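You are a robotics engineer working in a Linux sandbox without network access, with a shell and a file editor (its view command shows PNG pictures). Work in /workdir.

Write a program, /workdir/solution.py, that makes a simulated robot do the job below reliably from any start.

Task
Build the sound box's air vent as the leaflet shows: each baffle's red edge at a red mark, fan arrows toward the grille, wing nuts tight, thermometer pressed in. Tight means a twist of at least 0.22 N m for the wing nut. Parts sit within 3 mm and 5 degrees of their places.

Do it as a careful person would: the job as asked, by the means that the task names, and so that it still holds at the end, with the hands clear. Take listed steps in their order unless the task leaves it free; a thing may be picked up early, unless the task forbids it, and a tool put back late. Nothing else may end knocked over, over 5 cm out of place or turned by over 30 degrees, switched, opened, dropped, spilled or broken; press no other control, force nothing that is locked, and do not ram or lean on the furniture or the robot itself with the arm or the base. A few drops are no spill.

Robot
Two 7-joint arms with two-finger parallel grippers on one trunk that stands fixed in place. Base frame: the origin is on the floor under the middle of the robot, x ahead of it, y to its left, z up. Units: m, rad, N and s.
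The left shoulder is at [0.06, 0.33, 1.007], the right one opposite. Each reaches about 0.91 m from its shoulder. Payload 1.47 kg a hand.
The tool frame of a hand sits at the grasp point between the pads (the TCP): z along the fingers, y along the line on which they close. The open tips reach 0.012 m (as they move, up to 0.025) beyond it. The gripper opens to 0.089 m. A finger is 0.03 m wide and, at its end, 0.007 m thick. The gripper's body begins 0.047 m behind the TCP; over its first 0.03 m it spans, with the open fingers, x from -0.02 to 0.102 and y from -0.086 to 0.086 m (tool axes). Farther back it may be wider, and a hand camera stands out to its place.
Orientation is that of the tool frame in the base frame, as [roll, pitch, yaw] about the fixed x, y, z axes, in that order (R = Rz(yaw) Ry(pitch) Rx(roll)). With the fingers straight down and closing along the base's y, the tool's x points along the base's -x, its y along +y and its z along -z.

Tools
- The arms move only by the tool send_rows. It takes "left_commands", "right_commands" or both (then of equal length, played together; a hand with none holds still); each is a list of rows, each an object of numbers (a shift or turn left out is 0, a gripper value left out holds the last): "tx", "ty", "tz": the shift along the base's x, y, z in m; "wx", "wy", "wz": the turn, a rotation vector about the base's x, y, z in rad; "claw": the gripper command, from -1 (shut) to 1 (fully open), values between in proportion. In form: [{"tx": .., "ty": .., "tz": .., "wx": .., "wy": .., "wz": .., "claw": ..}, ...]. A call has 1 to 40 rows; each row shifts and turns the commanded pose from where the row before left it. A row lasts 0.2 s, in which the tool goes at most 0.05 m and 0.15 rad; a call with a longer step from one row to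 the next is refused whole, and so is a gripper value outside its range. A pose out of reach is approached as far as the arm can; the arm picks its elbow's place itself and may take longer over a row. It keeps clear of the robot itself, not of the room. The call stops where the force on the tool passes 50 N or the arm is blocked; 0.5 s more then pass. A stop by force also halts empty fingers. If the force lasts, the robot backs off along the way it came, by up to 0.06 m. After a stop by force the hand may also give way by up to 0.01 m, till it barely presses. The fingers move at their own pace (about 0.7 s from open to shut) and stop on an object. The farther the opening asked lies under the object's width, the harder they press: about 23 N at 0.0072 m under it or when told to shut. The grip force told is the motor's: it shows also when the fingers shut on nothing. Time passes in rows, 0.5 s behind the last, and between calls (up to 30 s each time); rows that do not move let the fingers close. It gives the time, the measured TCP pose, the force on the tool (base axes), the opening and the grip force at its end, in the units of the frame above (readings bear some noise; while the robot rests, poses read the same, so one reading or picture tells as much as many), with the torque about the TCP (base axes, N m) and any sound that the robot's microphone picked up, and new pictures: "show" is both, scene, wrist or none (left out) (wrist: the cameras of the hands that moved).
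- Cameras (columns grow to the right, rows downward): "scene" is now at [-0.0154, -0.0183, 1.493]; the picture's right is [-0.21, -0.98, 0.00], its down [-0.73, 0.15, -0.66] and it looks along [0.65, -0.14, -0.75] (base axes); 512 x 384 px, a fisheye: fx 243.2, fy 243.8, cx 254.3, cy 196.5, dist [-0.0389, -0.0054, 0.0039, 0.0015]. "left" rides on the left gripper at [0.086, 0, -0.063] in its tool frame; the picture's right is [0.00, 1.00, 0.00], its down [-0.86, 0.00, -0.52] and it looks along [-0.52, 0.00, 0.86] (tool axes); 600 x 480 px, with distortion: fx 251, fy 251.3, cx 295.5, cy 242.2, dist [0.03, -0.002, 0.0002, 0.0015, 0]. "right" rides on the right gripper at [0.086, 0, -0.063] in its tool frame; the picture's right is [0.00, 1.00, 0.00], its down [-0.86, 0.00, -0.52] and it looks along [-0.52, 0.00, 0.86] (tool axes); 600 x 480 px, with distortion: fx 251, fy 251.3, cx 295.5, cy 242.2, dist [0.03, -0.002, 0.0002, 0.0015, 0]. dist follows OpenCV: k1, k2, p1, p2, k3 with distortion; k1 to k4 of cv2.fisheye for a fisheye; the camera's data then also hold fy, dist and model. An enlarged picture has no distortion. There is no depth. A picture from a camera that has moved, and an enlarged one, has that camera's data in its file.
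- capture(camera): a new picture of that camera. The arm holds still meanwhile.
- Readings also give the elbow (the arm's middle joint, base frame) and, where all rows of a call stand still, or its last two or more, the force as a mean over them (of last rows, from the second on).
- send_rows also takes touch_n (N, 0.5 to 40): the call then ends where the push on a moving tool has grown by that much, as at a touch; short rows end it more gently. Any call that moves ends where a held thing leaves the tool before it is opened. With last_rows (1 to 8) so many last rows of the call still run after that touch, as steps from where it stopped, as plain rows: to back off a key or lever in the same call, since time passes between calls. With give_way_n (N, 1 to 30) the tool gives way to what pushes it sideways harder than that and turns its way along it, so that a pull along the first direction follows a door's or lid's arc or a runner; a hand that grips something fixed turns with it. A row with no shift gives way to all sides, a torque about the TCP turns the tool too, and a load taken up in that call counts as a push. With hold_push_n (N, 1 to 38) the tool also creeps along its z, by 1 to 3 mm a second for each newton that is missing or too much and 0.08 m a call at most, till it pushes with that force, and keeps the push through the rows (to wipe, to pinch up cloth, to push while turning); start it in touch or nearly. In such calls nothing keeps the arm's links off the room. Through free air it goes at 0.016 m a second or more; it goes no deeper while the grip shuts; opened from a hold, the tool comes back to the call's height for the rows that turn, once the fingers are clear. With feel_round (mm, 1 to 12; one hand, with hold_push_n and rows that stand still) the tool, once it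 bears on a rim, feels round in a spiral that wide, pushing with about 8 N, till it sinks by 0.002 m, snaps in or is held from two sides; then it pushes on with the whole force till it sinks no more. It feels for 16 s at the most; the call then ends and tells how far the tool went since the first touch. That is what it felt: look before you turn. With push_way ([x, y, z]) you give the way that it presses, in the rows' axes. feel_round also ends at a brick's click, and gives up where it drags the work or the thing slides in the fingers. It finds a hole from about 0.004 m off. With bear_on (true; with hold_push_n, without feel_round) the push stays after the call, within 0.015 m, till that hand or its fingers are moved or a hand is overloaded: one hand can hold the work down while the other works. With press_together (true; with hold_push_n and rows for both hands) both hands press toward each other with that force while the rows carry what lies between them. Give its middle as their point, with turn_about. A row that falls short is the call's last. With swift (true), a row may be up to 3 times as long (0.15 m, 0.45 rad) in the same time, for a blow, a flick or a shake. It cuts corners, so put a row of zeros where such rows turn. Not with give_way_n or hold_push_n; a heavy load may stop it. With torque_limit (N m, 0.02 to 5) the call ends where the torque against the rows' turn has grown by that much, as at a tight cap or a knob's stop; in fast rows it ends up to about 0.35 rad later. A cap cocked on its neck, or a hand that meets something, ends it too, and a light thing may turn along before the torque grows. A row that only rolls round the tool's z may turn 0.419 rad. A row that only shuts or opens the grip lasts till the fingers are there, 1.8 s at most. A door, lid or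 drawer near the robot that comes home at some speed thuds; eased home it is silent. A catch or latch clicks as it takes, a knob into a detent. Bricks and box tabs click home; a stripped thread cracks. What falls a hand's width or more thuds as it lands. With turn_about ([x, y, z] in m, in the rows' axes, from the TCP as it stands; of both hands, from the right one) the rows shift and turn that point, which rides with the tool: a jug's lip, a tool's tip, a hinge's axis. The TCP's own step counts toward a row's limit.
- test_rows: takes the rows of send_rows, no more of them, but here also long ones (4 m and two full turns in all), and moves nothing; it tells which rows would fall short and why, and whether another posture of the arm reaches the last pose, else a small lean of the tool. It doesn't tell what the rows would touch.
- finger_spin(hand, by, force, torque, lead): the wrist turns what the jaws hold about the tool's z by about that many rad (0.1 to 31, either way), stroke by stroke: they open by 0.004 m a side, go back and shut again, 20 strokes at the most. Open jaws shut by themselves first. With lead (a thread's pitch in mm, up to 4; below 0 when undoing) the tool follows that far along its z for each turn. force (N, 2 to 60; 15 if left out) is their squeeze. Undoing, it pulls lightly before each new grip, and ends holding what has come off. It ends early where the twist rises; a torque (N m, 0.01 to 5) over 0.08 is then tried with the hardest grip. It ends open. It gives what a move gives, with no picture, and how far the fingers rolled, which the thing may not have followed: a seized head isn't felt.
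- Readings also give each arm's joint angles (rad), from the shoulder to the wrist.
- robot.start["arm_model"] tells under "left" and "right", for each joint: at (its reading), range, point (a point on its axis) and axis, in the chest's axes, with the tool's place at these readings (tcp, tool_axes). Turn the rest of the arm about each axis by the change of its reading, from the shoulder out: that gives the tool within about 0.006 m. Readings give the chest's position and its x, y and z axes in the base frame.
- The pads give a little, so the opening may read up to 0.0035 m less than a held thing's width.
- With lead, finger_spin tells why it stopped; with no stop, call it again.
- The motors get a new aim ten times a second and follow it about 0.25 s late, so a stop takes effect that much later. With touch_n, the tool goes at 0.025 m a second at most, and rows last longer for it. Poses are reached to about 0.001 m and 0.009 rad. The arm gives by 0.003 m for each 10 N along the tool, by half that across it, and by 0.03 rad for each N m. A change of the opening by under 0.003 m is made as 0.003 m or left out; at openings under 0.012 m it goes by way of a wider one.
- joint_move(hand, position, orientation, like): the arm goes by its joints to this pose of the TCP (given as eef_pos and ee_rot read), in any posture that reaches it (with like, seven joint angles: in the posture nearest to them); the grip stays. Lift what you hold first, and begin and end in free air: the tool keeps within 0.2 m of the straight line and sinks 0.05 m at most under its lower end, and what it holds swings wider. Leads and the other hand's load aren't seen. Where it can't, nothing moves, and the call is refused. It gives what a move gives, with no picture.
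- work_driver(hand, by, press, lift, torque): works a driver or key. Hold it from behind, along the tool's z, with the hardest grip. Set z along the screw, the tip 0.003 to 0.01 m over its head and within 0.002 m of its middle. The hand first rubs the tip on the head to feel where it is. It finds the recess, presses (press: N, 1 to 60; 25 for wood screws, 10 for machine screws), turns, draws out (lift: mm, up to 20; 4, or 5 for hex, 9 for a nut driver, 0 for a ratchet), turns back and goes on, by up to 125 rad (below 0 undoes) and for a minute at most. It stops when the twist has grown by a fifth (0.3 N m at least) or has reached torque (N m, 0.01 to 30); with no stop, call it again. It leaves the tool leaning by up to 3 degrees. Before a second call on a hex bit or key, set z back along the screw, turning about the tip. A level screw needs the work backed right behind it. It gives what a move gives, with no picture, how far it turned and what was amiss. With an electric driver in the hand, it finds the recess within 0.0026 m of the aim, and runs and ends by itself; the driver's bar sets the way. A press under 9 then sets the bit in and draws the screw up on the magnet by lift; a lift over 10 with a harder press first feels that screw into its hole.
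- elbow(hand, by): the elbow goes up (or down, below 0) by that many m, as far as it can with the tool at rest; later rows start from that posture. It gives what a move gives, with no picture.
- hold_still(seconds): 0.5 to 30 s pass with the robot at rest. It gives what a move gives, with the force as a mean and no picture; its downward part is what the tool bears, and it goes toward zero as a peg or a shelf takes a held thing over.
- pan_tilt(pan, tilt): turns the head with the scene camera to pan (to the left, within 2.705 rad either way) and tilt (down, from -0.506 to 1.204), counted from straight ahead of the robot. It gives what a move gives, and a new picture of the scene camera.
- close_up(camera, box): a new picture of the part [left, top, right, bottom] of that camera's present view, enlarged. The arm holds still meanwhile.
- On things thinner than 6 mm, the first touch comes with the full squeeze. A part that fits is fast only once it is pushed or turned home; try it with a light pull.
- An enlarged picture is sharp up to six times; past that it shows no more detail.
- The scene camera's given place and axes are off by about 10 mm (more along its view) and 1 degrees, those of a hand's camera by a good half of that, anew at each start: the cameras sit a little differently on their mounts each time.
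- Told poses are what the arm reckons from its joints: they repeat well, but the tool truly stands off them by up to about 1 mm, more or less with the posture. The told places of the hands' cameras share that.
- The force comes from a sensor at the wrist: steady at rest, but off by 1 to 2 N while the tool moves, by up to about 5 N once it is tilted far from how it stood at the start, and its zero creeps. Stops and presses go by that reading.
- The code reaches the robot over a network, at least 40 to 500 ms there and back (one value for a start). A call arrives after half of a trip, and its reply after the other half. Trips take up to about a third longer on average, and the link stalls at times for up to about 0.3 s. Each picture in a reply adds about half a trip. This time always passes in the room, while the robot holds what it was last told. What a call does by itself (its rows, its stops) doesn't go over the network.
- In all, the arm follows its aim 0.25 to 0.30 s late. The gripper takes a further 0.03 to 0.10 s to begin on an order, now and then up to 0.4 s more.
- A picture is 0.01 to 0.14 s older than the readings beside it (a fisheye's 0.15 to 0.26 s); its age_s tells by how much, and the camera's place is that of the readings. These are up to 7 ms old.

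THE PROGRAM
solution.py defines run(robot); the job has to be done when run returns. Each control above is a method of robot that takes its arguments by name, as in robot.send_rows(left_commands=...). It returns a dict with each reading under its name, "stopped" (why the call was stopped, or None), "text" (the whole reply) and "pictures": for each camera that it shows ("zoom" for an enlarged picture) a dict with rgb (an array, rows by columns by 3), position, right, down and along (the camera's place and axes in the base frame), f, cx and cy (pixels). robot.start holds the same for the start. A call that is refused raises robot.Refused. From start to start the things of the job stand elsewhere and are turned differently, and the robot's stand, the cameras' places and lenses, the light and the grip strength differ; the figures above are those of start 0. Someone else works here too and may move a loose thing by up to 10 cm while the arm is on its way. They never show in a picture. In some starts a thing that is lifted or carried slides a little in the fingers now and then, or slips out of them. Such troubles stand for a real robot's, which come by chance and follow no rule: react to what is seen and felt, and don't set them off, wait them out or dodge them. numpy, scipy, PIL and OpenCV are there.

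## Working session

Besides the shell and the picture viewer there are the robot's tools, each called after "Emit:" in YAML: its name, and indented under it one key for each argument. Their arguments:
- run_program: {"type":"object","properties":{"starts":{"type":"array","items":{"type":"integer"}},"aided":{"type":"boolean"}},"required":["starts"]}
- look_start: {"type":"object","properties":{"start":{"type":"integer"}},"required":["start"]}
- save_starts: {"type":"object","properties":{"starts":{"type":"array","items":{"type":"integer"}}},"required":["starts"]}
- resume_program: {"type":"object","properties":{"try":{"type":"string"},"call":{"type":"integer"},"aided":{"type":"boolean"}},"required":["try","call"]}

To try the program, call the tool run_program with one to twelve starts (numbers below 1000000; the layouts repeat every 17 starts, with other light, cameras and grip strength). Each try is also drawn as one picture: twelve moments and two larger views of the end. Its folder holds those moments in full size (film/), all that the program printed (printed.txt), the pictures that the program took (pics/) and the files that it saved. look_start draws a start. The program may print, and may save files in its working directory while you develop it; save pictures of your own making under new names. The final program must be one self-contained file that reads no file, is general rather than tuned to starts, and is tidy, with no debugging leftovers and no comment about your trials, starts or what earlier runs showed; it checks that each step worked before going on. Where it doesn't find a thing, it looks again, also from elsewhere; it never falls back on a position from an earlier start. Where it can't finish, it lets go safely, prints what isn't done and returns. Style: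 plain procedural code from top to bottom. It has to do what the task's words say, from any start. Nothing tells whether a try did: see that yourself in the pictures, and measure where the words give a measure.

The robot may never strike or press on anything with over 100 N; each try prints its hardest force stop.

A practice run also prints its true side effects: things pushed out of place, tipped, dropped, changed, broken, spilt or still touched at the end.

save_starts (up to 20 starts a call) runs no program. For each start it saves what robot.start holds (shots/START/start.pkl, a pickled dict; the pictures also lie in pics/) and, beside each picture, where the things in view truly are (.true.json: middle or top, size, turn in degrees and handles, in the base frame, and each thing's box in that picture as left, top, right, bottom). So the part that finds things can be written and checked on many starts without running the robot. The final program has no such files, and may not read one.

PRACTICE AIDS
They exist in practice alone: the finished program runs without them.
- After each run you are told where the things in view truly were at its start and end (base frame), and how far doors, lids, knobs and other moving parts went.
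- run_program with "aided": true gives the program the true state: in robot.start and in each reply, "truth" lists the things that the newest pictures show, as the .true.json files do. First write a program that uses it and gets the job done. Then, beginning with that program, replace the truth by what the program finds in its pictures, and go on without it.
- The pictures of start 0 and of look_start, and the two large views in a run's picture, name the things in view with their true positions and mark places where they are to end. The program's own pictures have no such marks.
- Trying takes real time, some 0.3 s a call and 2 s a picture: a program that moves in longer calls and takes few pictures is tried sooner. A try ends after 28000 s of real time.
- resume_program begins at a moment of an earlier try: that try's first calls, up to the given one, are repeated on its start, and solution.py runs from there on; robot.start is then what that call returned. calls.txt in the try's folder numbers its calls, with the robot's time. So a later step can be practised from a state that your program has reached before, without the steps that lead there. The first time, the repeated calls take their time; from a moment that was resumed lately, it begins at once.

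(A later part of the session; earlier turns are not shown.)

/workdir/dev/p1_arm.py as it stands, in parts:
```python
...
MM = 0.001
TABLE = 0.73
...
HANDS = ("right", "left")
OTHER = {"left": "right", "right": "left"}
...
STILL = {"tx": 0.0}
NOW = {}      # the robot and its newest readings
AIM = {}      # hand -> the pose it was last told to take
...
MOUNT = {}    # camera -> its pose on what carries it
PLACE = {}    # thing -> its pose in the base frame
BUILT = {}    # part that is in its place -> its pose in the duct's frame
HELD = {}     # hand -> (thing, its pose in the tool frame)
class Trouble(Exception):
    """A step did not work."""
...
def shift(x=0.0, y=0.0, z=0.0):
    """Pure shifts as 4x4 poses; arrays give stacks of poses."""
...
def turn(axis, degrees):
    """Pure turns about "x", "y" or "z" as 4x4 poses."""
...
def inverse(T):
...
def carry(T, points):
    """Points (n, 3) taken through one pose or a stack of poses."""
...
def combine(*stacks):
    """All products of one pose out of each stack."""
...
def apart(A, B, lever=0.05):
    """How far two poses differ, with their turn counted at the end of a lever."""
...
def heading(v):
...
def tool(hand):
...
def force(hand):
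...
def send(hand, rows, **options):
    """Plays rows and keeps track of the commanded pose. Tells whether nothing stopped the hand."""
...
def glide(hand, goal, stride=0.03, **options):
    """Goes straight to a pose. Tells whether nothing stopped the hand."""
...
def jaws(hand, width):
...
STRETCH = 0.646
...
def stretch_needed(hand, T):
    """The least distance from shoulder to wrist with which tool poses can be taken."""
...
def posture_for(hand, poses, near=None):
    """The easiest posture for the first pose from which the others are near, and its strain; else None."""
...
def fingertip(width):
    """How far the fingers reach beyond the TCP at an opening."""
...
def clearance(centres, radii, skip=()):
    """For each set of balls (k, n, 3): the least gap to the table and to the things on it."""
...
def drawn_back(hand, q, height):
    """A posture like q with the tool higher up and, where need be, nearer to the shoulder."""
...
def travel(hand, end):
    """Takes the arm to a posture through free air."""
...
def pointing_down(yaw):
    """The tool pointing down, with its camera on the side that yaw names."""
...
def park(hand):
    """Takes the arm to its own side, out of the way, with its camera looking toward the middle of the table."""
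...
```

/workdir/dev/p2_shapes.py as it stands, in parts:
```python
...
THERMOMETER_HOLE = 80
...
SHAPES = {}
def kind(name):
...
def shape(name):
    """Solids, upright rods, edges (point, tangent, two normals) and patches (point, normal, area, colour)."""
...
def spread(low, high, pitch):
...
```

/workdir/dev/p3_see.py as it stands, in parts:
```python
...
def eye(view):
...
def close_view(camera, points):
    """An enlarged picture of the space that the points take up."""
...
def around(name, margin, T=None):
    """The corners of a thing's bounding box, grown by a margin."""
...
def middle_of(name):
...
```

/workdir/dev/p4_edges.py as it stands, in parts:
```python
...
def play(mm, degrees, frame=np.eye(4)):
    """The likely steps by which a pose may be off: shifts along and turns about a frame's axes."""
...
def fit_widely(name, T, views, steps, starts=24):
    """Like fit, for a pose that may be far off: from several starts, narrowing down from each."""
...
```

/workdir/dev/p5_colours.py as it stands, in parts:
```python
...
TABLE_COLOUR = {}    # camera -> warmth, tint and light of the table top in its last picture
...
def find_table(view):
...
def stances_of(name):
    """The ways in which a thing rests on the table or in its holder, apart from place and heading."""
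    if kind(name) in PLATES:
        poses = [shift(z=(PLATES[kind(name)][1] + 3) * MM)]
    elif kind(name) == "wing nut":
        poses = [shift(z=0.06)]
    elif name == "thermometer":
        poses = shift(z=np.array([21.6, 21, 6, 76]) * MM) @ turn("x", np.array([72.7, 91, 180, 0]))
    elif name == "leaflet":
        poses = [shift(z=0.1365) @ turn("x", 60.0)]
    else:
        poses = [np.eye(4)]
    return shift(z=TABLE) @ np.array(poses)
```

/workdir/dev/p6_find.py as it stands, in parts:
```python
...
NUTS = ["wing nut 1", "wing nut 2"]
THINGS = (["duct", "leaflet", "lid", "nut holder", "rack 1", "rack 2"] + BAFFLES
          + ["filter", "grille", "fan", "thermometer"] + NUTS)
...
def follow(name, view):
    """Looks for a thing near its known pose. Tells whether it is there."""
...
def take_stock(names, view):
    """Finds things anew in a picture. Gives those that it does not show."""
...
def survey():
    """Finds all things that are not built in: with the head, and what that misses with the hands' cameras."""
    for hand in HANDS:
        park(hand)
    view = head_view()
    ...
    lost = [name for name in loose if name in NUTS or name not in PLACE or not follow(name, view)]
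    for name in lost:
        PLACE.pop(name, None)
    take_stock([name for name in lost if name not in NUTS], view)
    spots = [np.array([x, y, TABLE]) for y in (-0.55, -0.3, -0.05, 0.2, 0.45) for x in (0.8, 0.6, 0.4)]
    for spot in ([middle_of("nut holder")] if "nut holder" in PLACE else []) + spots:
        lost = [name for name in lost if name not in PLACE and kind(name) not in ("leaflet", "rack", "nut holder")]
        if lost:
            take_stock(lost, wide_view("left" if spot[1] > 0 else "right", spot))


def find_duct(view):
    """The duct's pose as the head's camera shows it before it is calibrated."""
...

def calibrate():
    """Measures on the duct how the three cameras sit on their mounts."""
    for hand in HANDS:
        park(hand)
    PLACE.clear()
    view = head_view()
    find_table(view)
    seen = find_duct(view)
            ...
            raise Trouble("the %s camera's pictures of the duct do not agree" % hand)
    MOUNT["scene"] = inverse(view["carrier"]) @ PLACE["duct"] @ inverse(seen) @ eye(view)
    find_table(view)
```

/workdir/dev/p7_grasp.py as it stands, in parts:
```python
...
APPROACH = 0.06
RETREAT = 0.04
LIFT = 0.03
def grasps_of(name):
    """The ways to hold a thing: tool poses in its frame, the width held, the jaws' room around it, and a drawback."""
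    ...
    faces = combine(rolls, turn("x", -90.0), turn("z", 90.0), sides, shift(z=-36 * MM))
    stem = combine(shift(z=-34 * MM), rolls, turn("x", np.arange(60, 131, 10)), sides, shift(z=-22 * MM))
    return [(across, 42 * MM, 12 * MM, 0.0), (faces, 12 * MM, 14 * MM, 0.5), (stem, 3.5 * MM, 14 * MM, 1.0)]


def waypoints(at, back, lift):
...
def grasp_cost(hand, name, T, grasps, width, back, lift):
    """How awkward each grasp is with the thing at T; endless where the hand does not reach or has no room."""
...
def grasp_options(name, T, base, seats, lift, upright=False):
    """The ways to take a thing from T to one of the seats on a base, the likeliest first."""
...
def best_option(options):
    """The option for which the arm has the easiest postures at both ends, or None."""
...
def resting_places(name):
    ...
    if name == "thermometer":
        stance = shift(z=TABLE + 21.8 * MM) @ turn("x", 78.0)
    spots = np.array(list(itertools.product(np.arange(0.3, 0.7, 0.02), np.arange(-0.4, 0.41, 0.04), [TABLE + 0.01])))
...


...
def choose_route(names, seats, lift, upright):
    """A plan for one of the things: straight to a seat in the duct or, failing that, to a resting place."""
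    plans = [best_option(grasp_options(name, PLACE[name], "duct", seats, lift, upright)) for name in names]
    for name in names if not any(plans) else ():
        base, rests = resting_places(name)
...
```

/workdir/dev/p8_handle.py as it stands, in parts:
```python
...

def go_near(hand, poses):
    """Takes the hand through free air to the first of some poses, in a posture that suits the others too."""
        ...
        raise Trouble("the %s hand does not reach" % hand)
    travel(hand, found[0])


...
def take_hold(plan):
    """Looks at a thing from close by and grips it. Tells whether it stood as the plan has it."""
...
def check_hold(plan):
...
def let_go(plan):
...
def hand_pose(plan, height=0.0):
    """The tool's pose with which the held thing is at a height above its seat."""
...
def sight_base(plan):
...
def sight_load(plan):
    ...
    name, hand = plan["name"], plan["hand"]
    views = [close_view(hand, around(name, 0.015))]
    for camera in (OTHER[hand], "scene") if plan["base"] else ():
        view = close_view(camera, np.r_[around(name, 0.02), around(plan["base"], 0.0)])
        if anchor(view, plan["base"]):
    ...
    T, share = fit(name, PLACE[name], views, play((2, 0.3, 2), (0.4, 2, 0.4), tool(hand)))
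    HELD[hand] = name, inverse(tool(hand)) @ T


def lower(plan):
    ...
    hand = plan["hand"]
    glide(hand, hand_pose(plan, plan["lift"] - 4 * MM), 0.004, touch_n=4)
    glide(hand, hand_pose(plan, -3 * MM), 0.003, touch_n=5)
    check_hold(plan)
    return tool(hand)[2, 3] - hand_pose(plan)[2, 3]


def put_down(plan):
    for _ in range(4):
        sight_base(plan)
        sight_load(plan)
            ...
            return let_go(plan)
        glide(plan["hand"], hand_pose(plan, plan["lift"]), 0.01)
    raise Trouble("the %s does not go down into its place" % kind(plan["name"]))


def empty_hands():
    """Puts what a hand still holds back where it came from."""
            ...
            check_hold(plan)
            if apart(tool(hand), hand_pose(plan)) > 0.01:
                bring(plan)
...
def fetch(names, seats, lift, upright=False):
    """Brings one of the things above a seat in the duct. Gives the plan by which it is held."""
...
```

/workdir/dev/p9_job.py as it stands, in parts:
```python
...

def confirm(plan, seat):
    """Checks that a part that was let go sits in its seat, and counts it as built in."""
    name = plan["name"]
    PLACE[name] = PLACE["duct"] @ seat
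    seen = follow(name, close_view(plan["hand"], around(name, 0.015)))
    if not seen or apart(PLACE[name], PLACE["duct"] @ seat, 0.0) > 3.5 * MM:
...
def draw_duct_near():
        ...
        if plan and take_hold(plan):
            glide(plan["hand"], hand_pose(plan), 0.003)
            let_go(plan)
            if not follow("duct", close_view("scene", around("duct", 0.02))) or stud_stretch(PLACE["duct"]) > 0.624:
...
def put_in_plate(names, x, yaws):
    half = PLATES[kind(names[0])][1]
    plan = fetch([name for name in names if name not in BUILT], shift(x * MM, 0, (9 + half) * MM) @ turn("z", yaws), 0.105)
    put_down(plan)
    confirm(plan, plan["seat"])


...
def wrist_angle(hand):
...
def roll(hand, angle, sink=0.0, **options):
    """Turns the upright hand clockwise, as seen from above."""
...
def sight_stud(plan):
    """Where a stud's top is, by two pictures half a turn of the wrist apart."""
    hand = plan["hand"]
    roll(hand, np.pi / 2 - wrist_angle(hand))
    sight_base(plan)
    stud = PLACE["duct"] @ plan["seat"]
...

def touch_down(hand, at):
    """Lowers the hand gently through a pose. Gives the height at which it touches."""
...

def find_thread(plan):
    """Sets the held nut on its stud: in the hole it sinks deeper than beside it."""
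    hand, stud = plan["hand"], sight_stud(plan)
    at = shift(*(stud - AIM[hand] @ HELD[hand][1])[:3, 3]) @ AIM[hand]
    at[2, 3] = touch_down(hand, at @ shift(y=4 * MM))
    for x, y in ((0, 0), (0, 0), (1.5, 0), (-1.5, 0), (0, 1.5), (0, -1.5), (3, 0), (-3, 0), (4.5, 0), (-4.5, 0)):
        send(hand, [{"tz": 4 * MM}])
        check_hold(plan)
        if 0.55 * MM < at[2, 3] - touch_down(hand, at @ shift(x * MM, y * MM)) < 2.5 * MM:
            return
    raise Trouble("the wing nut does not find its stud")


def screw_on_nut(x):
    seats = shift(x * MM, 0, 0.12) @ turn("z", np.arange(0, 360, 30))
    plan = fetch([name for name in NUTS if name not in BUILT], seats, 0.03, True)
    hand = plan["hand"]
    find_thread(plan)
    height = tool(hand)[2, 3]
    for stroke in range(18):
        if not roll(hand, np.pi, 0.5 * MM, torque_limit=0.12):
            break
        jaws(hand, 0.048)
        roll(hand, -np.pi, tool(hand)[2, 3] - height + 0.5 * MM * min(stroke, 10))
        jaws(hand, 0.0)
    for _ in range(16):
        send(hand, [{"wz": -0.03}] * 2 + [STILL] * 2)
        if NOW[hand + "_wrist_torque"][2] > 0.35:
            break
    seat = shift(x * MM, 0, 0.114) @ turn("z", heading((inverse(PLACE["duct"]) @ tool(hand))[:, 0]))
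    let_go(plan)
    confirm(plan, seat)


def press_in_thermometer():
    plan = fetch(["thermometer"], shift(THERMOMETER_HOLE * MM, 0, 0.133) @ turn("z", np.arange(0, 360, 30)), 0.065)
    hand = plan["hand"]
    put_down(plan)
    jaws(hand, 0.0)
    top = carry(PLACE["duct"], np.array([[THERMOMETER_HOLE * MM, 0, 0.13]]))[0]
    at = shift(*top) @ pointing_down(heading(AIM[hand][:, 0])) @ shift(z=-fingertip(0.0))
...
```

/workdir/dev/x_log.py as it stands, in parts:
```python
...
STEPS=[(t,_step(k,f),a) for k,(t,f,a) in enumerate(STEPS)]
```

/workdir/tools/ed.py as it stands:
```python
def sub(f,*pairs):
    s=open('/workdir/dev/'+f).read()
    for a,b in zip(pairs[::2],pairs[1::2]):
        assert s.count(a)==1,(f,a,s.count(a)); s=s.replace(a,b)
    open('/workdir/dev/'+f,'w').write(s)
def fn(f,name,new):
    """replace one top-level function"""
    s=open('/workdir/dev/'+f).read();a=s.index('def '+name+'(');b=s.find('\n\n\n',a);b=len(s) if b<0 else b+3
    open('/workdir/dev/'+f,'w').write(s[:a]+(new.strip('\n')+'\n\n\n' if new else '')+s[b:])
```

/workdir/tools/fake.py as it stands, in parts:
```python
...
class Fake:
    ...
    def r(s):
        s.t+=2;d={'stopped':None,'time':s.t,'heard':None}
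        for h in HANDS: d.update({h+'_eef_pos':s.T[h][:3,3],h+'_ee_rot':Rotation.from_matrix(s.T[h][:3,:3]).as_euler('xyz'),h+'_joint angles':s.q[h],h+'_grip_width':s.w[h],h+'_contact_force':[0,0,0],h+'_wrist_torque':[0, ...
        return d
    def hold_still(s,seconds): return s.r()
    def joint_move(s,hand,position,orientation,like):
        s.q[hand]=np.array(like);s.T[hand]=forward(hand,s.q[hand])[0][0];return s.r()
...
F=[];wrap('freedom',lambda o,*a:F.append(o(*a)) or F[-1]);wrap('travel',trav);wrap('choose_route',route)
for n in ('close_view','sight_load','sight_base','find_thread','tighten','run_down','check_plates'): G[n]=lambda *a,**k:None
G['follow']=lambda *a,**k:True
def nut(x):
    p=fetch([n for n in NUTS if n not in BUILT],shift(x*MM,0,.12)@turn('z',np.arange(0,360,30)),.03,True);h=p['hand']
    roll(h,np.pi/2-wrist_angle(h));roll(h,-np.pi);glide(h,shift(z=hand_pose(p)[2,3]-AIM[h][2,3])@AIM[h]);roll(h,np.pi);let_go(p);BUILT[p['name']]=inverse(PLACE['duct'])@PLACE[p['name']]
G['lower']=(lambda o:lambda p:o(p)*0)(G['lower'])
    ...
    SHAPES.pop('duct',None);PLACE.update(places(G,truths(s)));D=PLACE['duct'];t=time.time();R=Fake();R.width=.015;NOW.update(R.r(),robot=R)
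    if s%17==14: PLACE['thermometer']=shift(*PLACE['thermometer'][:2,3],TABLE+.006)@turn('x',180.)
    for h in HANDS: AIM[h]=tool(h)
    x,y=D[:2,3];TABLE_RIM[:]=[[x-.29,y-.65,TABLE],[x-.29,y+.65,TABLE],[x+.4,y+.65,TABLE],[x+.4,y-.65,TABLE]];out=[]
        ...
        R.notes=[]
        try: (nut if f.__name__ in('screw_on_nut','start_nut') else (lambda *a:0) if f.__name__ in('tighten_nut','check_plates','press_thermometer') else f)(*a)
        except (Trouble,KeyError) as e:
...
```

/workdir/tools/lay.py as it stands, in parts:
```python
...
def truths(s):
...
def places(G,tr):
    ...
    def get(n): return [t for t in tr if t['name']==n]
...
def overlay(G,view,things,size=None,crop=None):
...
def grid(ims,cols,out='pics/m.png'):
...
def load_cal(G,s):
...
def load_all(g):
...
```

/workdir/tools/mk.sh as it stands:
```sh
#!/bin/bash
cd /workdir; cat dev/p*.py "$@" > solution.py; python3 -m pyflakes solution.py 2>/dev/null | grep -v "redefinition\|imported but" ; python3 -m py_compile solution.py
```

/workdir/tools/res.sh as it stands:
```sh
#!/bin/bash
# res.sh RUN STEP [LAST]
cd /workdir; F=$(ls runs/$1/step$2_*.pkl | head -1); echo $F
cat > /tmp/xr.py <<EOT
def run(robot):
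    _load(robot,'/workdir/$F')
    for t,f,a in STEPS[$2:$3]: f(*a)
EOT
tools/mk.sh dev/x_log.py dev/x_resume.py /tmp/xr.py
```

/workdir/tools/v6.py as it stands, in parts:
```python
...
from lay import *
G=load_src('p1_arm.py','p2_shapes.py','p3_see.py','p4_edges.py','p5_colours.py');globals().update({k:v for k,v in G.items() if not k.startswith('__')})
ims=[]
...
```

```bash
cd /workdir && export OMP_NUM_THREADS=1 && python3 - <<'E' 
import sys;sys.path.insert(0,'tools')
from lay import *
G=load_all(globals())
for s in (13,14):
    PLACE.clear();PLACE.update(places(G,truths(s)));print(s,[ (t['centre'],t['yaw'],t['tilt']) for t in truths(s) if 'therm' in t['name']])
    for n,T in PLACE.items(): print('  ',n,T[:3,3].round(3),round(heading(T[:,0])))
    T=PLACE['thermometer'];print(T.round(3),(inverse(PLACE['nut holder'])@T).round(3))
    for n in ('filter','fan','grille','wing nut 1','wing nut 2'): PLACE.pop(n,None)
    for g,w,room,d in grasps_of('thermometer'):
        c=grasp_cost('right','thermometer',T,g,w+room,APPROACH,LIFT);at=T@g
        st=np.max([stretch_needed('right',p) for p in waypoints(at,APPROACH,LIFT)],0)
        print(w,np.isfinite(c).sum(),c.min(),'reach',((st<STRETCH-.008)&(at[:,2,2]<-.3)).sum(), sorted(set(np.round(np.degrees(np.arccos(-g[np.isfinite(c)][:,2,2]))))))
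ims=[]
for s in (30,31):
    V=load_cal(G,s);v=V[0] if not isinstance(V,dict) else None
    print(type(V),len(V))
E
ls runs/007_start30 runs/007_start30/pics | head -50
```

```text
13 [([0.648, -0.586, 0.742], 117.0, 73)]
   duct [ 0.634 -0.161  0.73 ] 86
   lid [ 0.459 -0.149  0.73 ] 93
   baffle 1 [0.641 0.142 0.781] -70
   baffle 2 [0.624 0.189 0.781] -70
   baffle 3 [0.607 0.236 0.781] -70
   baffle 4 [0.589 0.283 0.781] -70
   filter [ 0.462 -0.431  0.781] 95
   grille [ 0.467 -0.491  0.781] 95
   fan [ 0.431 -0.614  0.776] 86
   rack 2 [ 0.468 -0.496  0.73 ] -85
   wing nut 1 [ 0.652 -0.466  0.79 ] -1
   nut holder [ 0.651 -0.526  0.73 ] -91
   wing nut 2 [ 0.651 -0.521  0.79 ] -1
   thermometer [ 0.676 -0.572  0.752] 117
   leaflet [ 0.864 -0.111  0.863] -90
[[-0.454 -0.261  0.852  0.676]
 [ 0.891 -0.133  0.434 -0.572]
 [ 0.     0.956  0.292  0.752]
 [ 0.     0.     0.     1.   ]] [[-0.883  0.137 -0.449  0.045]
 [-0.469 -0.258  0.844  0.026]
 [ 0.     0.956  0.292  0.022]
 [ 0.     0.     0.     1.   ]]
0.042 0 inf reach 170 []
0.012 0 inf reach 20 []
0.0035 0 inf reach 148 []
14 [([0.787, -0.519, 0.769], 32.0, 180)]
   duct [ 0.642 -0.043  0.73 ] -101
   lid [ 0.451 -0.03   0.73 ] -83
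   baffle 1 [0.601 0.217 0.781] -91
   baffle 2 [0.601 0.267 0.781] -91
   baffle 3 [0.602 0.317 0.781] -91
   baffle 4 [0.603 0.367 0.781] -91
   filter [ 0.553 -0.317  0.781] 92
   grille [ 0.555 -0.377  0.781] 92
   fan [ 0.457 -0.508  0.776] -110
   rack 1 [0.602 0.292 0.73 ] -91
   rack 2 [ 0.555 -0.382  0.73 ] -88
   wing nut 1 [ 0.692 -0.35   0.79 ] -6
   nut holder [ 0.686 -0.41   0.73 ] -96
   wing nut 2 [ 0.686 -0.405  0.79 ] -6
   thermometer [ 0.787 -0.519  0.736] 32
   leaflet [0.872 0.007 0.863] -90
[[ 0.848  0.53   0.     0.787]
 [ 0.53  -0.848 -0.    -0.519]
 [ 0.     0.    -1.     0.736]
 [ 0.     0.     0.     1.   ]] [[-0.616  0.788  0.     0.098]
 [ 0.788  0.616  0.     0.112]
 [ 0.     0.    -1.     0.006]
 [ 0.     0.     0.     1.   ]]
0.042 0 inf reach 110 []
0.012 0 inf reach 0 []
0.0035 21 0.7144247806269213 reach 84 [np.float64(110.0), np.float64(120.0), np.float64(130.0)]
<class 'list'> 15
<class 'list'> 15
runs/007_start30:
cal.pkl
calls.txt
film
film.png
log.pkl
pics
printed.txt
solution.py

runs/007_start30/pics:
000_left.json
000_left.png
000_right.json
000_right.png
000_scene.json
000_scene.png
006_scene.json
006_scene.png
007_zoom.json
007_zoom.png
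008_scene.json
008_scene.png
009_zoom.json
009_zoom.png
010_zoom.json
010_zoom.png
011_zoom.json
011_zoom.png
012_zoom.json
012_zoom.png
013_zoom.json
013_zoom.png
014_zoom.json
014_zoom.png
018_zoom.json
018_zoom.png
021_zoom.json
021_zoom.png
025_zoom.json
025_zoom.png
028_zoom.json
028_zoom.png
032_zoom.json
032_zoom.png
035_zoom.json
035_zoom.png
039_zoom.json
039_zoom.png
042_zoom.json
```

```bash
cd /workdir && export OMP_NUM_THREADS=1 && python3 - <<'E' 
import sys;sys.path.insert(0,'tools')
from lay import *
G=load_all(globals());ims=[]
for s in (30,31):
    V=load_cal(G,s);v=V[0];ims.append(cv2.resize(v['rgb'][150:750,900:1700,::-1],(800,600)))
grid(ims,2)
E
cat tools/v3.py
```

```text
import sys,time;sys.path.insert(0,'tools')
from lay import *
G=load_src('p1_arm.py','p2_shapes.py','p3_see.py','p4_edges.py');globals().update({k:v for k,v in G.items() if not k.startswith('__')})
S={c:[] for c in COLOURS};names=list(COLOURS)
for s in (17,19,20,21,23,25,26,28,31,33):
    V=load_cal(G,s)
    for v in V:
        lg=np.log(cv2.blur(v['rgb'],(3,3))+4.);F=np.dstack([lg[...,0]-lg[...,1],lg[...,2]-lg[...,1],lg[...,1]])
        m=(F[...,1]-F[...,0]>0.1)&(F[...,0]>-0.35)&(F[...,2]>3.9)
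        if m.mean()<.03: continue
        F-=np.median(F[m],0);S['table'].append(F[m][::200])
        o=(F[...,0]>.7)&(F[...,1]<-.55);S['orange'].append(F[o][::10])
        for n,T in PLACE.items():
            if n in('leaflet',): continue
            p=shape(n)['patches'];o=carry(inverse(T),eye(v)[None,:3,3]);p=p[(unit(o-p[:,:3])*p[:,3:6]).sum(1)>.3]
            p=p[in_sight(n,T,v,p[:,:3])];u=np.round(project(v,carry(T,p[:,:3]))).astype(int)
            for k in set(p[:,7]): S[names[int(k)]].append(F[u[p[:,7]==k,1],u[p[:,7]==k,0]])
im=np.full((700,1400,3),255,np.uint8)
col=dict(table=(200,150,100),wood=(100,190,230),red=(0,0,255),orange=(0,128,255),green=(0,160,0),brown=(20,60,110),white=(200,200,200),black=(0,0,0),blue=(255,0,0),steel=(255,0,255))
for c,v in S.items():
    v=np.concatenate(v);print(c,len(v),*[np.percentile(v[:,k],(3,15,50,85,97)).round(2) for k in range(3)])
    for a in v[np.random.permutation(len(v))[:900]]:
        cv2.circle(im,(int(250+a[0]*230),int(300-a[1]*230)),1,col[c],-1);cv2.circle(im,(int(950+(a[0]-a[1])*150),int(250-a[2]*150)),1,col[c],-1)
cv2.imwrite('pics/m.png',im)
```

View /workdir/pics/m.png

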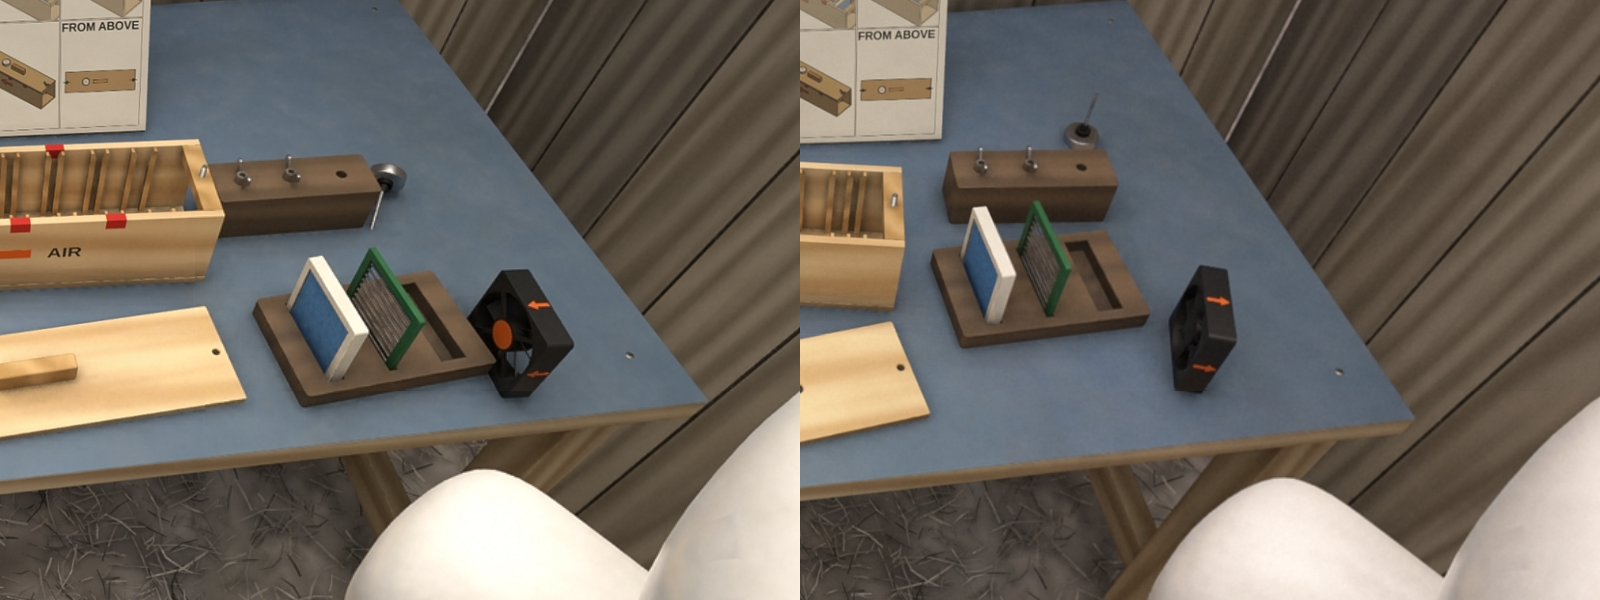

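```bash
cd /workdir && export OMP_NUM_THREADS=1 && python3 - <<'E' 
import sys;sys.path.insert(0,'tools')
from lay import *
G=load_all(globals());ims=[];OUT={}
for s in (30,31):
    V=load_cal(G,s);v=V[0];TABLE_COLOUR.clear();find_table(v)
    if s==31: PLACE['duct']=places(G,truths(14))['duct']
    for n in list(PLACE):
        if n!='duct': del PLACE[n]
    D=PLACE.pop('duct');MOUNT['scene']=np.eye(4);seen=find_duct(v);PLACE['duct']=places(G,truths(s%17))['duct']
    MOUNT["scene"] = inverse(v["carrier"]) @ PLACE["duct"] @ inverse(seen) @ eye(v);find_table(v);v.pop('on table')
    print(take_stock(THINGS[1:-2],v));T=PLACE['thermometer'];print(T.round(3),(inverse(PLACE['nut holder'])@T).round(3));OUT[s%17]=dict(PLACE)
    ims.append(overlay(G,v,[(n,PLACE[n]) for n in ('thermometer','nut holder')],700,4))
    for n in ('filter','fan','grille'): PLACE.pop(n,None)
    for g,w,room,d in grasps_of('thermometer'):
        c=grasp_cost('right','thermometer',T,g,w+room,APPROACH,LIFT);at=T@g
        print(w,np.isfinite(c).sum(),c.min(), sorted(set(np.round(np.degrees(np.arccos(-g[np.isfinite(c)][:,2,2]))).tolist())))
pickle.dump(OUT,open('tools/seen.pkl','wb'))
grid(ims,2)
E
```

```text
[]
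[[ 0.522 -0.254  0.814  0.671]
 [ 0.853  0.155 -0.498 -0.603]
 [-0.     0.955  0.298  0.751]
 [ 0.     0.     0.     1.   ]] [[-0.869 -0.145  0.472  0.131]
 [ 0.494 -0.254  0.832  0.025]
 [-0.001  0.956  0.292  0.022]
 [ 0.     0.     0.     1.   ]]
0.042 16 0.255323529199284 [70.0, 80.0, 90.0]
0.012 14 0.09081774136990717 [90.0]
0.0035 8 0.2450155114911702 [60.0, 70.0, 80.0]
[]
[[-0.846 -0.533  0.001  0.788]
 [-0.533  0.846  0.    -0.518]
 [-0.001 -0.    -1.     0.734]
 [ 0.     0.     0.     1.   ]] [[-0.612  0.791  0.003 -0.097]
 [ 0.791  0.612 -0.001 -0.111]
 [-0.003  0.001 -1.     0.005]
 [ 0.     0.     0.     1.   ]]
0.042 0 inf []
0.012 0 inf []
0.0035 20 0.716635031871409 [110.0, 120.0, 130.0]
```

View /workdir/pics/m.png

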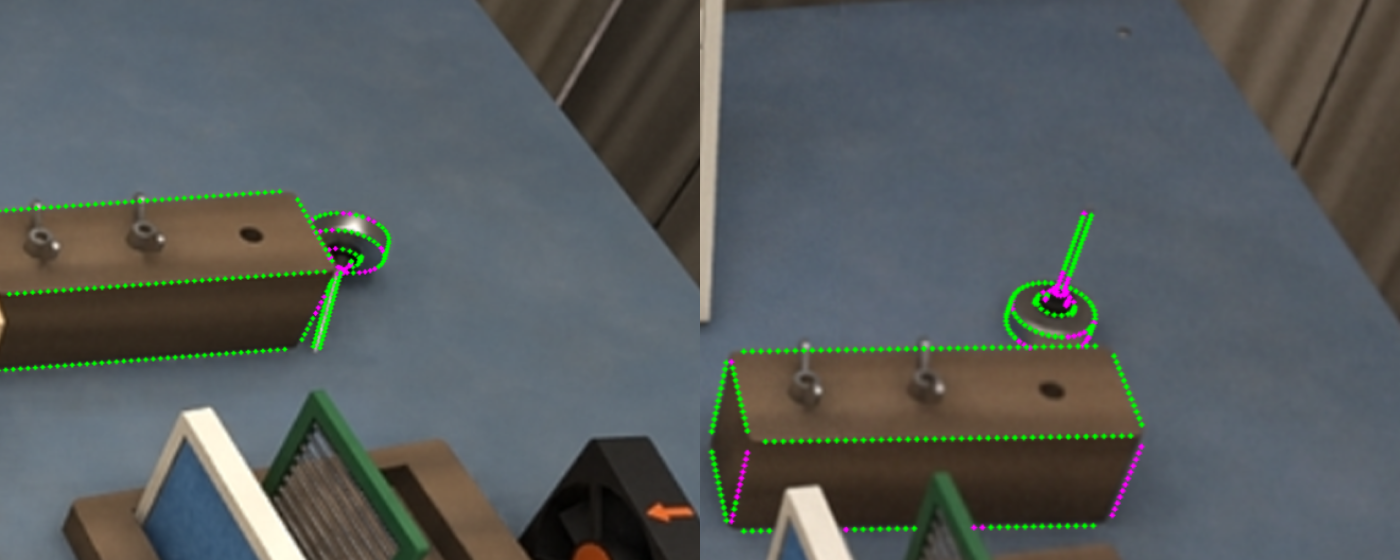

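```bash
cd /workdir && export OMP_NUM_THREADS=1 && python3 - <<'E'
import sys;sys.path.insert(0,'tools')
from ed import *
sub('p7_grasp.py','stance = shift(z=TABLE + 21.8 * MM) @ turn("x", 78.0)','stance = shift(z=TABLE + 21.7 * MM) @ turn("x", 81.0) @ turn("z", np.arange(0, 360, 30))',
 'sides, shift(z=-22 * MM))','sides, shift(z=-20 * MM))',
 '''    plans = [best_option(grasp_options(name, PLACE[name], "duct", seats, lift, upright)) for name in names]
    for name in names if not any(plans) else ():''','''    found = [name for name in names if name in PLACE and name not in BUILT]
    if not found:
        raise Trouble("no loose %s is to be seen" % kind(names[0]))
    plans = [best_option(grasp_options(name, PLACE[name], "duct", seats, lift, upright)) for name in found]
    for name in found if not any(plans) else ():''')
sub('p5_colours.py','poses = [shift(z=0.06)]','poses = shift(z=[0.06, 0.0, 0.115])','np.array([21.6, 21, 6, 76]) * MM) @ turn("x", np.array([72.7, 91, 180, 0]))','np.array([21.6, 21, 6, 76, 127]) * MM) @ turn("x", [72.7, 91, 180, 0, 0])')
sub('p6_find.py','''    for name in lost:
        PLACE.pop(name, None)
    take_stock([name for name in lost if name not in NUTS], view)
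    spots = [np.array([x, y, TABLE]) for y in (-0.55, -0.3, -0.05, 0.2, 0.45) for x in (0.8, 0.6, 0.4)]
    for spot in ([middle_of("nut holder")] if "nut holder" in PLACE else []) + spots:
''','''    spots = [PLACE.pop(name)[:3, 3] for name in lost if name in PLACE]
    take_stock([name for name in lost if name not in NUTS], view)
    spots += [middle_of("nut holder")] if "nut holder" in PLACE else []
    spots += [np.array([x, y, TABLE]) for y in (-0.55, -0.3, -0.05, 0.2, 0.45) for x in (0.8, 0.6, 0.4)]
    for spot in spots:
''')
fn('p8_handle.py','bring','''
def lift_clear(plan):
    """Lifts the held thing straight up till it has room, as far as the arm reaches."""
    hand = plan["hand"]
    if not glide(hand, shift(z=LIFT) @ AIM[hand], 0.005, touch_n=12):
        check_hold(plan)
        raise Trouble("the %s does not come free" % kind(plan["name"]))
    rises = np.arange(0.0, 0.13, 0.01)
    poses = shift(z=rises) @ AIM[hand]
    gap = clearance(carry(poses @ HELD[hand][1], shape(plan["name"])["hull"]), 0.0)
    worth = np.minimum(gap, 0.04) - 0.05 * rises - (stretch_needed(hand, poses) > STRETCH - 0.01)
    glide(hand, poses[np.argmax(worth)], 0.015)
    check_hold(plan)


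def bring(plan):
    """Takes the held thing above its seat, with height to spare in case it has slid in the fingers."""
    lift_clear(plan)
    at, behind_it, above = waypoints(hand_pose(plan), RETREAT, plan["lift"])
    go_near(plan["hand"], [above, at, behind_it], 0.025)
    check_hold(plan)
''')
sub('p8_handle.py','def go_near(hand, poses):','def go_near(hand, poses, higher=0.0):','    travel(hand, found[0])','    travel(hand, drawn_back(hand, found[0], higher))',
'around(name, 0.015))]\n    for camera','around(name, 0.025))]\n    for camera','np.r_[around(name, 0.02)','np.r_[around(name, 0.03)',
'''    HELD[hand] = name, inverse(tool(hand)) @ T
''','''    if share < 0.85:
        slid, more = fit_widely(name, shift(z=-6 * MM) @ T, views, play((8, 0.3, 10), (0.4, 8, 0.4), tool(hand)), 10)
        T = slid if more > share + 0.08 else T
    HELD[hand] = name, inverse(tool(hand)) @ T
''',
'''    glide(hand, hand_pose(plan, plan["lift"] - 4 * MM), 0.004, touch_n=4)
    glide(hand, hand_pose(plan, -3 * MM), 0.003, touch_n=5)
''','''    if glide(hand, hand_pose(plan, plan["lift"] - 2 * MM), 0.004, touch_n=5):
        glide(hand, hand_pose(plan, -3 * MM), 0.003, touch_n=5)
''','''        glide(plan["hand"], hand_pose(plan, plan["lift"]), 0.01)
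''','''        glide(plan["hand"], hand_pose(plan, plan["lift"] + 0.01), 0.01)
''',
'''            if apart(tool(hand), hand_pose(plan)) > 0.01:''','''            if not plan.get("fast") and apart(tool(hand), hand_pose(plan)) > 0.01:''')
fn('p9_job.py','touch_down','''
def caught(hand):
    """Whether the held nut stays on its stud under a light pull."""
    height = tool(hand)[2, 3]
    if not send(hand, [{"tz": 0.5 * MM}] * 8 + [STILL], touch_n=2):
        send(hand, [{"tz": 1.2 * MM}, STILL, STILL])
    return tool(hand)[2, 3] < height + 0.25 * MM
''')
fn('p9_job.py','find_thread','''
def find_thread(plan):
    """Sets the held nut on its stud, in wider and wider rings round where that was seen."""
    hand, stud = plan["hand"], sight_stud(plan)
    at = shift(*(stud - AIM[hand] @ HELD[hand][1])[:3, 3]) @ AIM[hand]
    for radius, count in ((0.0, 1), (1.1, 4), (2.2, 8), (3.6, 12)):
        for angle in spread(0, 2 * np.pi, 2 * np.pi / count):
            spot = at @ shift(radius * MM * np.cos(angle), radius * MM * np.sin(angle))
            if glide(hand, shift(z=4 * MM) @ spot, 0.003, touch_n=4) and glide(hand, shift(z=-6 * MM) @ spot, 0.001, touch_n=3):
                raise Trouble("the wing nut went past its stud")
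            check_hold(plan)
            at[2, 3] = tool(hand)[2, 3]
            if caught(hand):
                return
    raise Trouble("the wing nut does not find its stud")


def pull_tight(hand):
    """Turns on slowly. Tells whether the twist has grown well past what counts as tight."""
    for _ in range(16):
        send(hand, [{"wz": -0.03}] * 2 + [STILL] * 2)
        if NOW[hand + "_wrist_torque"][2] > 0.35:
            return True
    return False


def run_down(plan):
    """Turns a nut down its stud by half turns of the wrist till it is tight."""
    hand, seated = plan["hand"], TABLE + 0.114 + plan["grasp"][2, 3]
    height, plan["fast"] = tool(hand)[2, 3], True
    for _ in range(24):
        if wrist_angle(hand) > 1.0:
            height = np.clip(height - 0.35 * MM, seated + 1.5 * MM, seated + 7 * MM)
            jaws(hand, 0.048)
            roll(hand, -np.pi, tool(hand)[2, 3] - height)
            jaws(hand, 0.0)
            check_hold(plan)
        if not roll(hand, np.pi / 2 - wrist_angle(hand), 0.4 * MM, torque_limit=0.12) and pull_tight(hand):
            return
    raise Trouble("the wing nut does not get tight")
''')
fn('p9_job.py','screw_on_nut','''
def is_at(name, seat):
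    return name in PLACE and apart(PLACE[name], PLACE["duct"] @ seat, 0.0) < 8 * MM


def screw_on_nut(x):
    top = shift(x * MM, 0, 0.12)
    for name in NUTS:
        if is_at(name, top):
            plan = best_option(grasp_options(name, PLACE[name], None, [PLACE[name]], 0.0, True))
            if not plan or not take_hold(plan):
                raise Trouble("the wing nut on the stud could not be gripped")
            break
    else:
        plan = fetch(NUTS, top @ turn("z", np.arange(0, 360, 30)), 0.03, True)
        find_thread(plan)
        send(plan["hand"], [{"tz": -1.5 * MM}])
    run_down(plan)
    seat = shift(x * MM, 0, 0.114) @ turn("z", heading((inverse(PLACE["duct"]) @ tool(plan["hand"]))[:, 0]))
    let_go(plan)
    confirm(plan["name"], plan["hand"], seat)
''')
fn('p9_job.py','press_in_thermometer','''
def reach_for_dial(dial):
    """Takes a hand with shut fingers above the dial. Gives the hand and its pose on the dial."""
    leans = np.array([0, 5, -5, 10, -10, 15, -15])
    tips = combine(shift(z=6 * MM), turn("z", np.arange(0, 360, 30)), turn("x", leans), pointing_down(0.0), shift(z=-fingertip(0.0)))
    options = [(cost, hand, dial @ tip) for hand in HANDS
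               for cost, tip in zip(grasp_cost(hand, "thermometer", dial, tips, 0.0, 0.0, LIFT), tips) if np.isfinite(cost)]
    for _, hand, at in sorted(options, key=lambda option: option[0]):
        found = posture_for(hand, [shift(z=LIFT) @ at, at])
        if found and found[1] < 1.5:
            park(OTHER[hand])
            jaws(hand, 0.0)
            go_near(hand, [shift(z=LIFT) @ at, at])
            return hand, at
    raise Trouble("no hand reaches the thermometer's dial")


def press_in_thermometer():
    seat = shift(THERMOMETER_HOLE * MM, 0, 0.126)
    if not is_at("thermometer", seat):
        put_down(fetch(["thermometer"], shift(z=7 * MM) @ seat @ turn("z", np.arange(0, 360, 30)), 0.065))
    PLACE["thermometer"] = PLACE["duct"] @ seat
    hand, at = reach_for_dial(PLACE["thermometer"])
    glide(hand, shift(z=-3 * MM) @ at, 0.002, touch_n=3)
    pressed = abs(tool(hand)[2, 3] - at[2, 3] - 3 * MM) < 5.5 * MM
    if pressed:
        send(hand, [STILL] * 30, hold_push_n=30, push_way=[0, 0, -1])
        pressed = ("snap" in str(NOW.get("heard")) or force(hand)[2] > 25) and tool(hand)[2, 3] < at[2, 3] + 2.5 * MM
    glide(hand, shift(z=LIFT) @ at)
    jaws(hand, 0.089)
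    if not pressed:
        raise Trouble("the thermometer did not go home")
    confirm("thermometer", hand, seat)
''')
sub('p9_job.py','''def confirm(plan, seat):''','def confirm(name, hand, seat):','''    name = plan["name"]
    PLACE[name] = PLACE["duct"] @ seat
    seen = follow(name, close_view(plan["hand"], ''','''    PLACE[name] = PLACE["duct"] @ seat
    seen = follow(name, close_view(hand, ''','fetch([name for name in names if name not in BUILT], shift','fetch(names, shift',
'''0.105)
    put_down(plan)
    confirm(plan, plan["seat"])''','''0.105)
    put_down(plan)
    confirm(plan["name"], plan["hand"], plan["seat"])''','''    confirm(plan, plan["seat"])
    SHAPES''','''    confirm("lid", plan["hand"], plan["seat"])
    SHAPES''','''            glide(plan["hand"], hand_pose(plan), 0.003)
''','''            plan["fast"] = True
            glide(plan["hand"], hand_pose(plan), 0.003)
''','''    roll(hand, np.pi / 2 - wrist_angle(hand))
    sight_base(plan)''','''    glide(hand, hand_pose(plan, plan["lift"]))
    roll(hand, np.pi / 2 - wrist_angle(hand))
    sight_base(plan)''')
E
python3 - <<'E'
s=open('/workdir/tools/fake.py').read()
s=s.replace("    if s%17==14: PLACE['thermometer']=shift(*PLACE['thermometer'][:2,3],TABLE+.006)@turn('x',180.)\n","""    for n,T in pickle.load(open('tools/seen.pkl','rb')).get(s,{}).items():
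        if n in('thermometer','nut holder'): PLACE[n]=T
    if s==13: PLACE['wing nut 2']=shift(0,.11)@PLACE['wing nut 2']
""").replace("    roll(h,np.pi/2-wrist","    glide(h,hand_pose(p,p['lift']));roll(h,np.pi/2-wrist").replace("'heard':None","'heard':'snap'").replace("        return s.r()\ndef wrap","        if o.get('touch_n')==3: s.T[h][2,3]+=.003\n        return s.r()\ndef wrap")
open('/workdir/tools/fake.py','w').write(s)
E
(python3 tools/fake.py 0 1 2 3 4 5 6 7 8 > /tmp/f1 2>&1 &  python3 tools/fake.py 9 10 11 12 13 14 15 16 > /tmp/f2 2>&1; wait); cat /tmp/f1 /tmp/f2 | python3 -c "
import sys
for l in sys.stdin: print(l.split()[0],[p for p in l.strip().split(' | ') if 'way' in p or 'FAIL' in p or 'OUT' in p or p.startswith('11')])"
```

```text
0 ['11:r33/40(1.5) 7s']
1 ['11:r23/50(1.5) 6s']
2 ['11:r19/70(2.4) 6s']
3 ['11:r22/60(2.5) 5s']
4 ['11:r20/13(2.3) l21/60(1.8) 11s']
5 ['11:r33/40(1.8) 5s']
6 ['11:r43/30(2.1) 7s']
7 ['11:r9/10(0.3) 6s']
8 ['11:r34/9(2.8) l31/50(1.6) 11s']
9 ['11:r17/9(2.0) l21/60(1.8) 11s']
10 ['11:r25/50(1.7) 6s']
11 ['11 1:r0/0(0.5)', '11:r17/9(2.1) l21/60(1.8) 13s']
12 ['11:r17/9(2.4) l31/50(1.6) 10s']
13 ['11:r19/70(2.6) 6s']
14 ['11:r50/49(5.4) r21/60(1.8) 12s']
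15 ['11:r34/40(1.7) 7s']
16 ['11:r33/40(1.5) 6s']
```

```bash
cd /workdir && export OMP_NUM_THREADS=1 && python3 - <<'E'
import sys;sys.path.insert(0,'tools')
from ed import *
fn('p9_job.py','persist','''
def persist(step, arguments, tries=6):
    """Does a step; after trouble it frees the hands, looks at everything anew and tries again."""
    for attempt in range(tries):
        try:
            if attempt or not PLACE:
                empty_hands()
                if not NOW.get("calibrated"):
                    calibrate()
                survey()
            step(*arguments)
            return True
        except (Trouble, NOW["robot"].Refused) as trouble:
            print("Trouble:", trouble)
    return False


def stand_back():
    empty_hands()
    for hand in HANDS:
        try:
            park(hand)
        except Trouble as trouble:
            print("Trouble:", trouble)
''')
sub('p9_job.py','''    calibrate()
    survey()
    for text, step, arguments in STEPS:
        persist(step, arguments)
    for hand in HANDS:
        park(hand)
''','''    left = list(STEPS)
    while left and persist(*left[0][1:]):
        left.pop(0)
    stand_back()
    print("Not done: " + "; ".join(text for text, _, _ in left) if left else "The air vent is built.")
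''')
sub('p6_find.py','''@ inverse(seen) @ eye(view)
    find_table(view)
''','''@ inverse(seen) @ eye(view)
    find_table(view)
    NOW["calibrated"] = True
''')
E
sed -i 's/    for t,f,a in STEPS\[$2:$3\]: f(\*a)/    NOW["calibrated"]=True\n    for t,f,a in STEPS[$2:$3]:\n        if not persist(f,a): break\n    stand_back()/' tools/res.sh; tools/mk.sh dev/x_log.py
```

```text
(no output)
```

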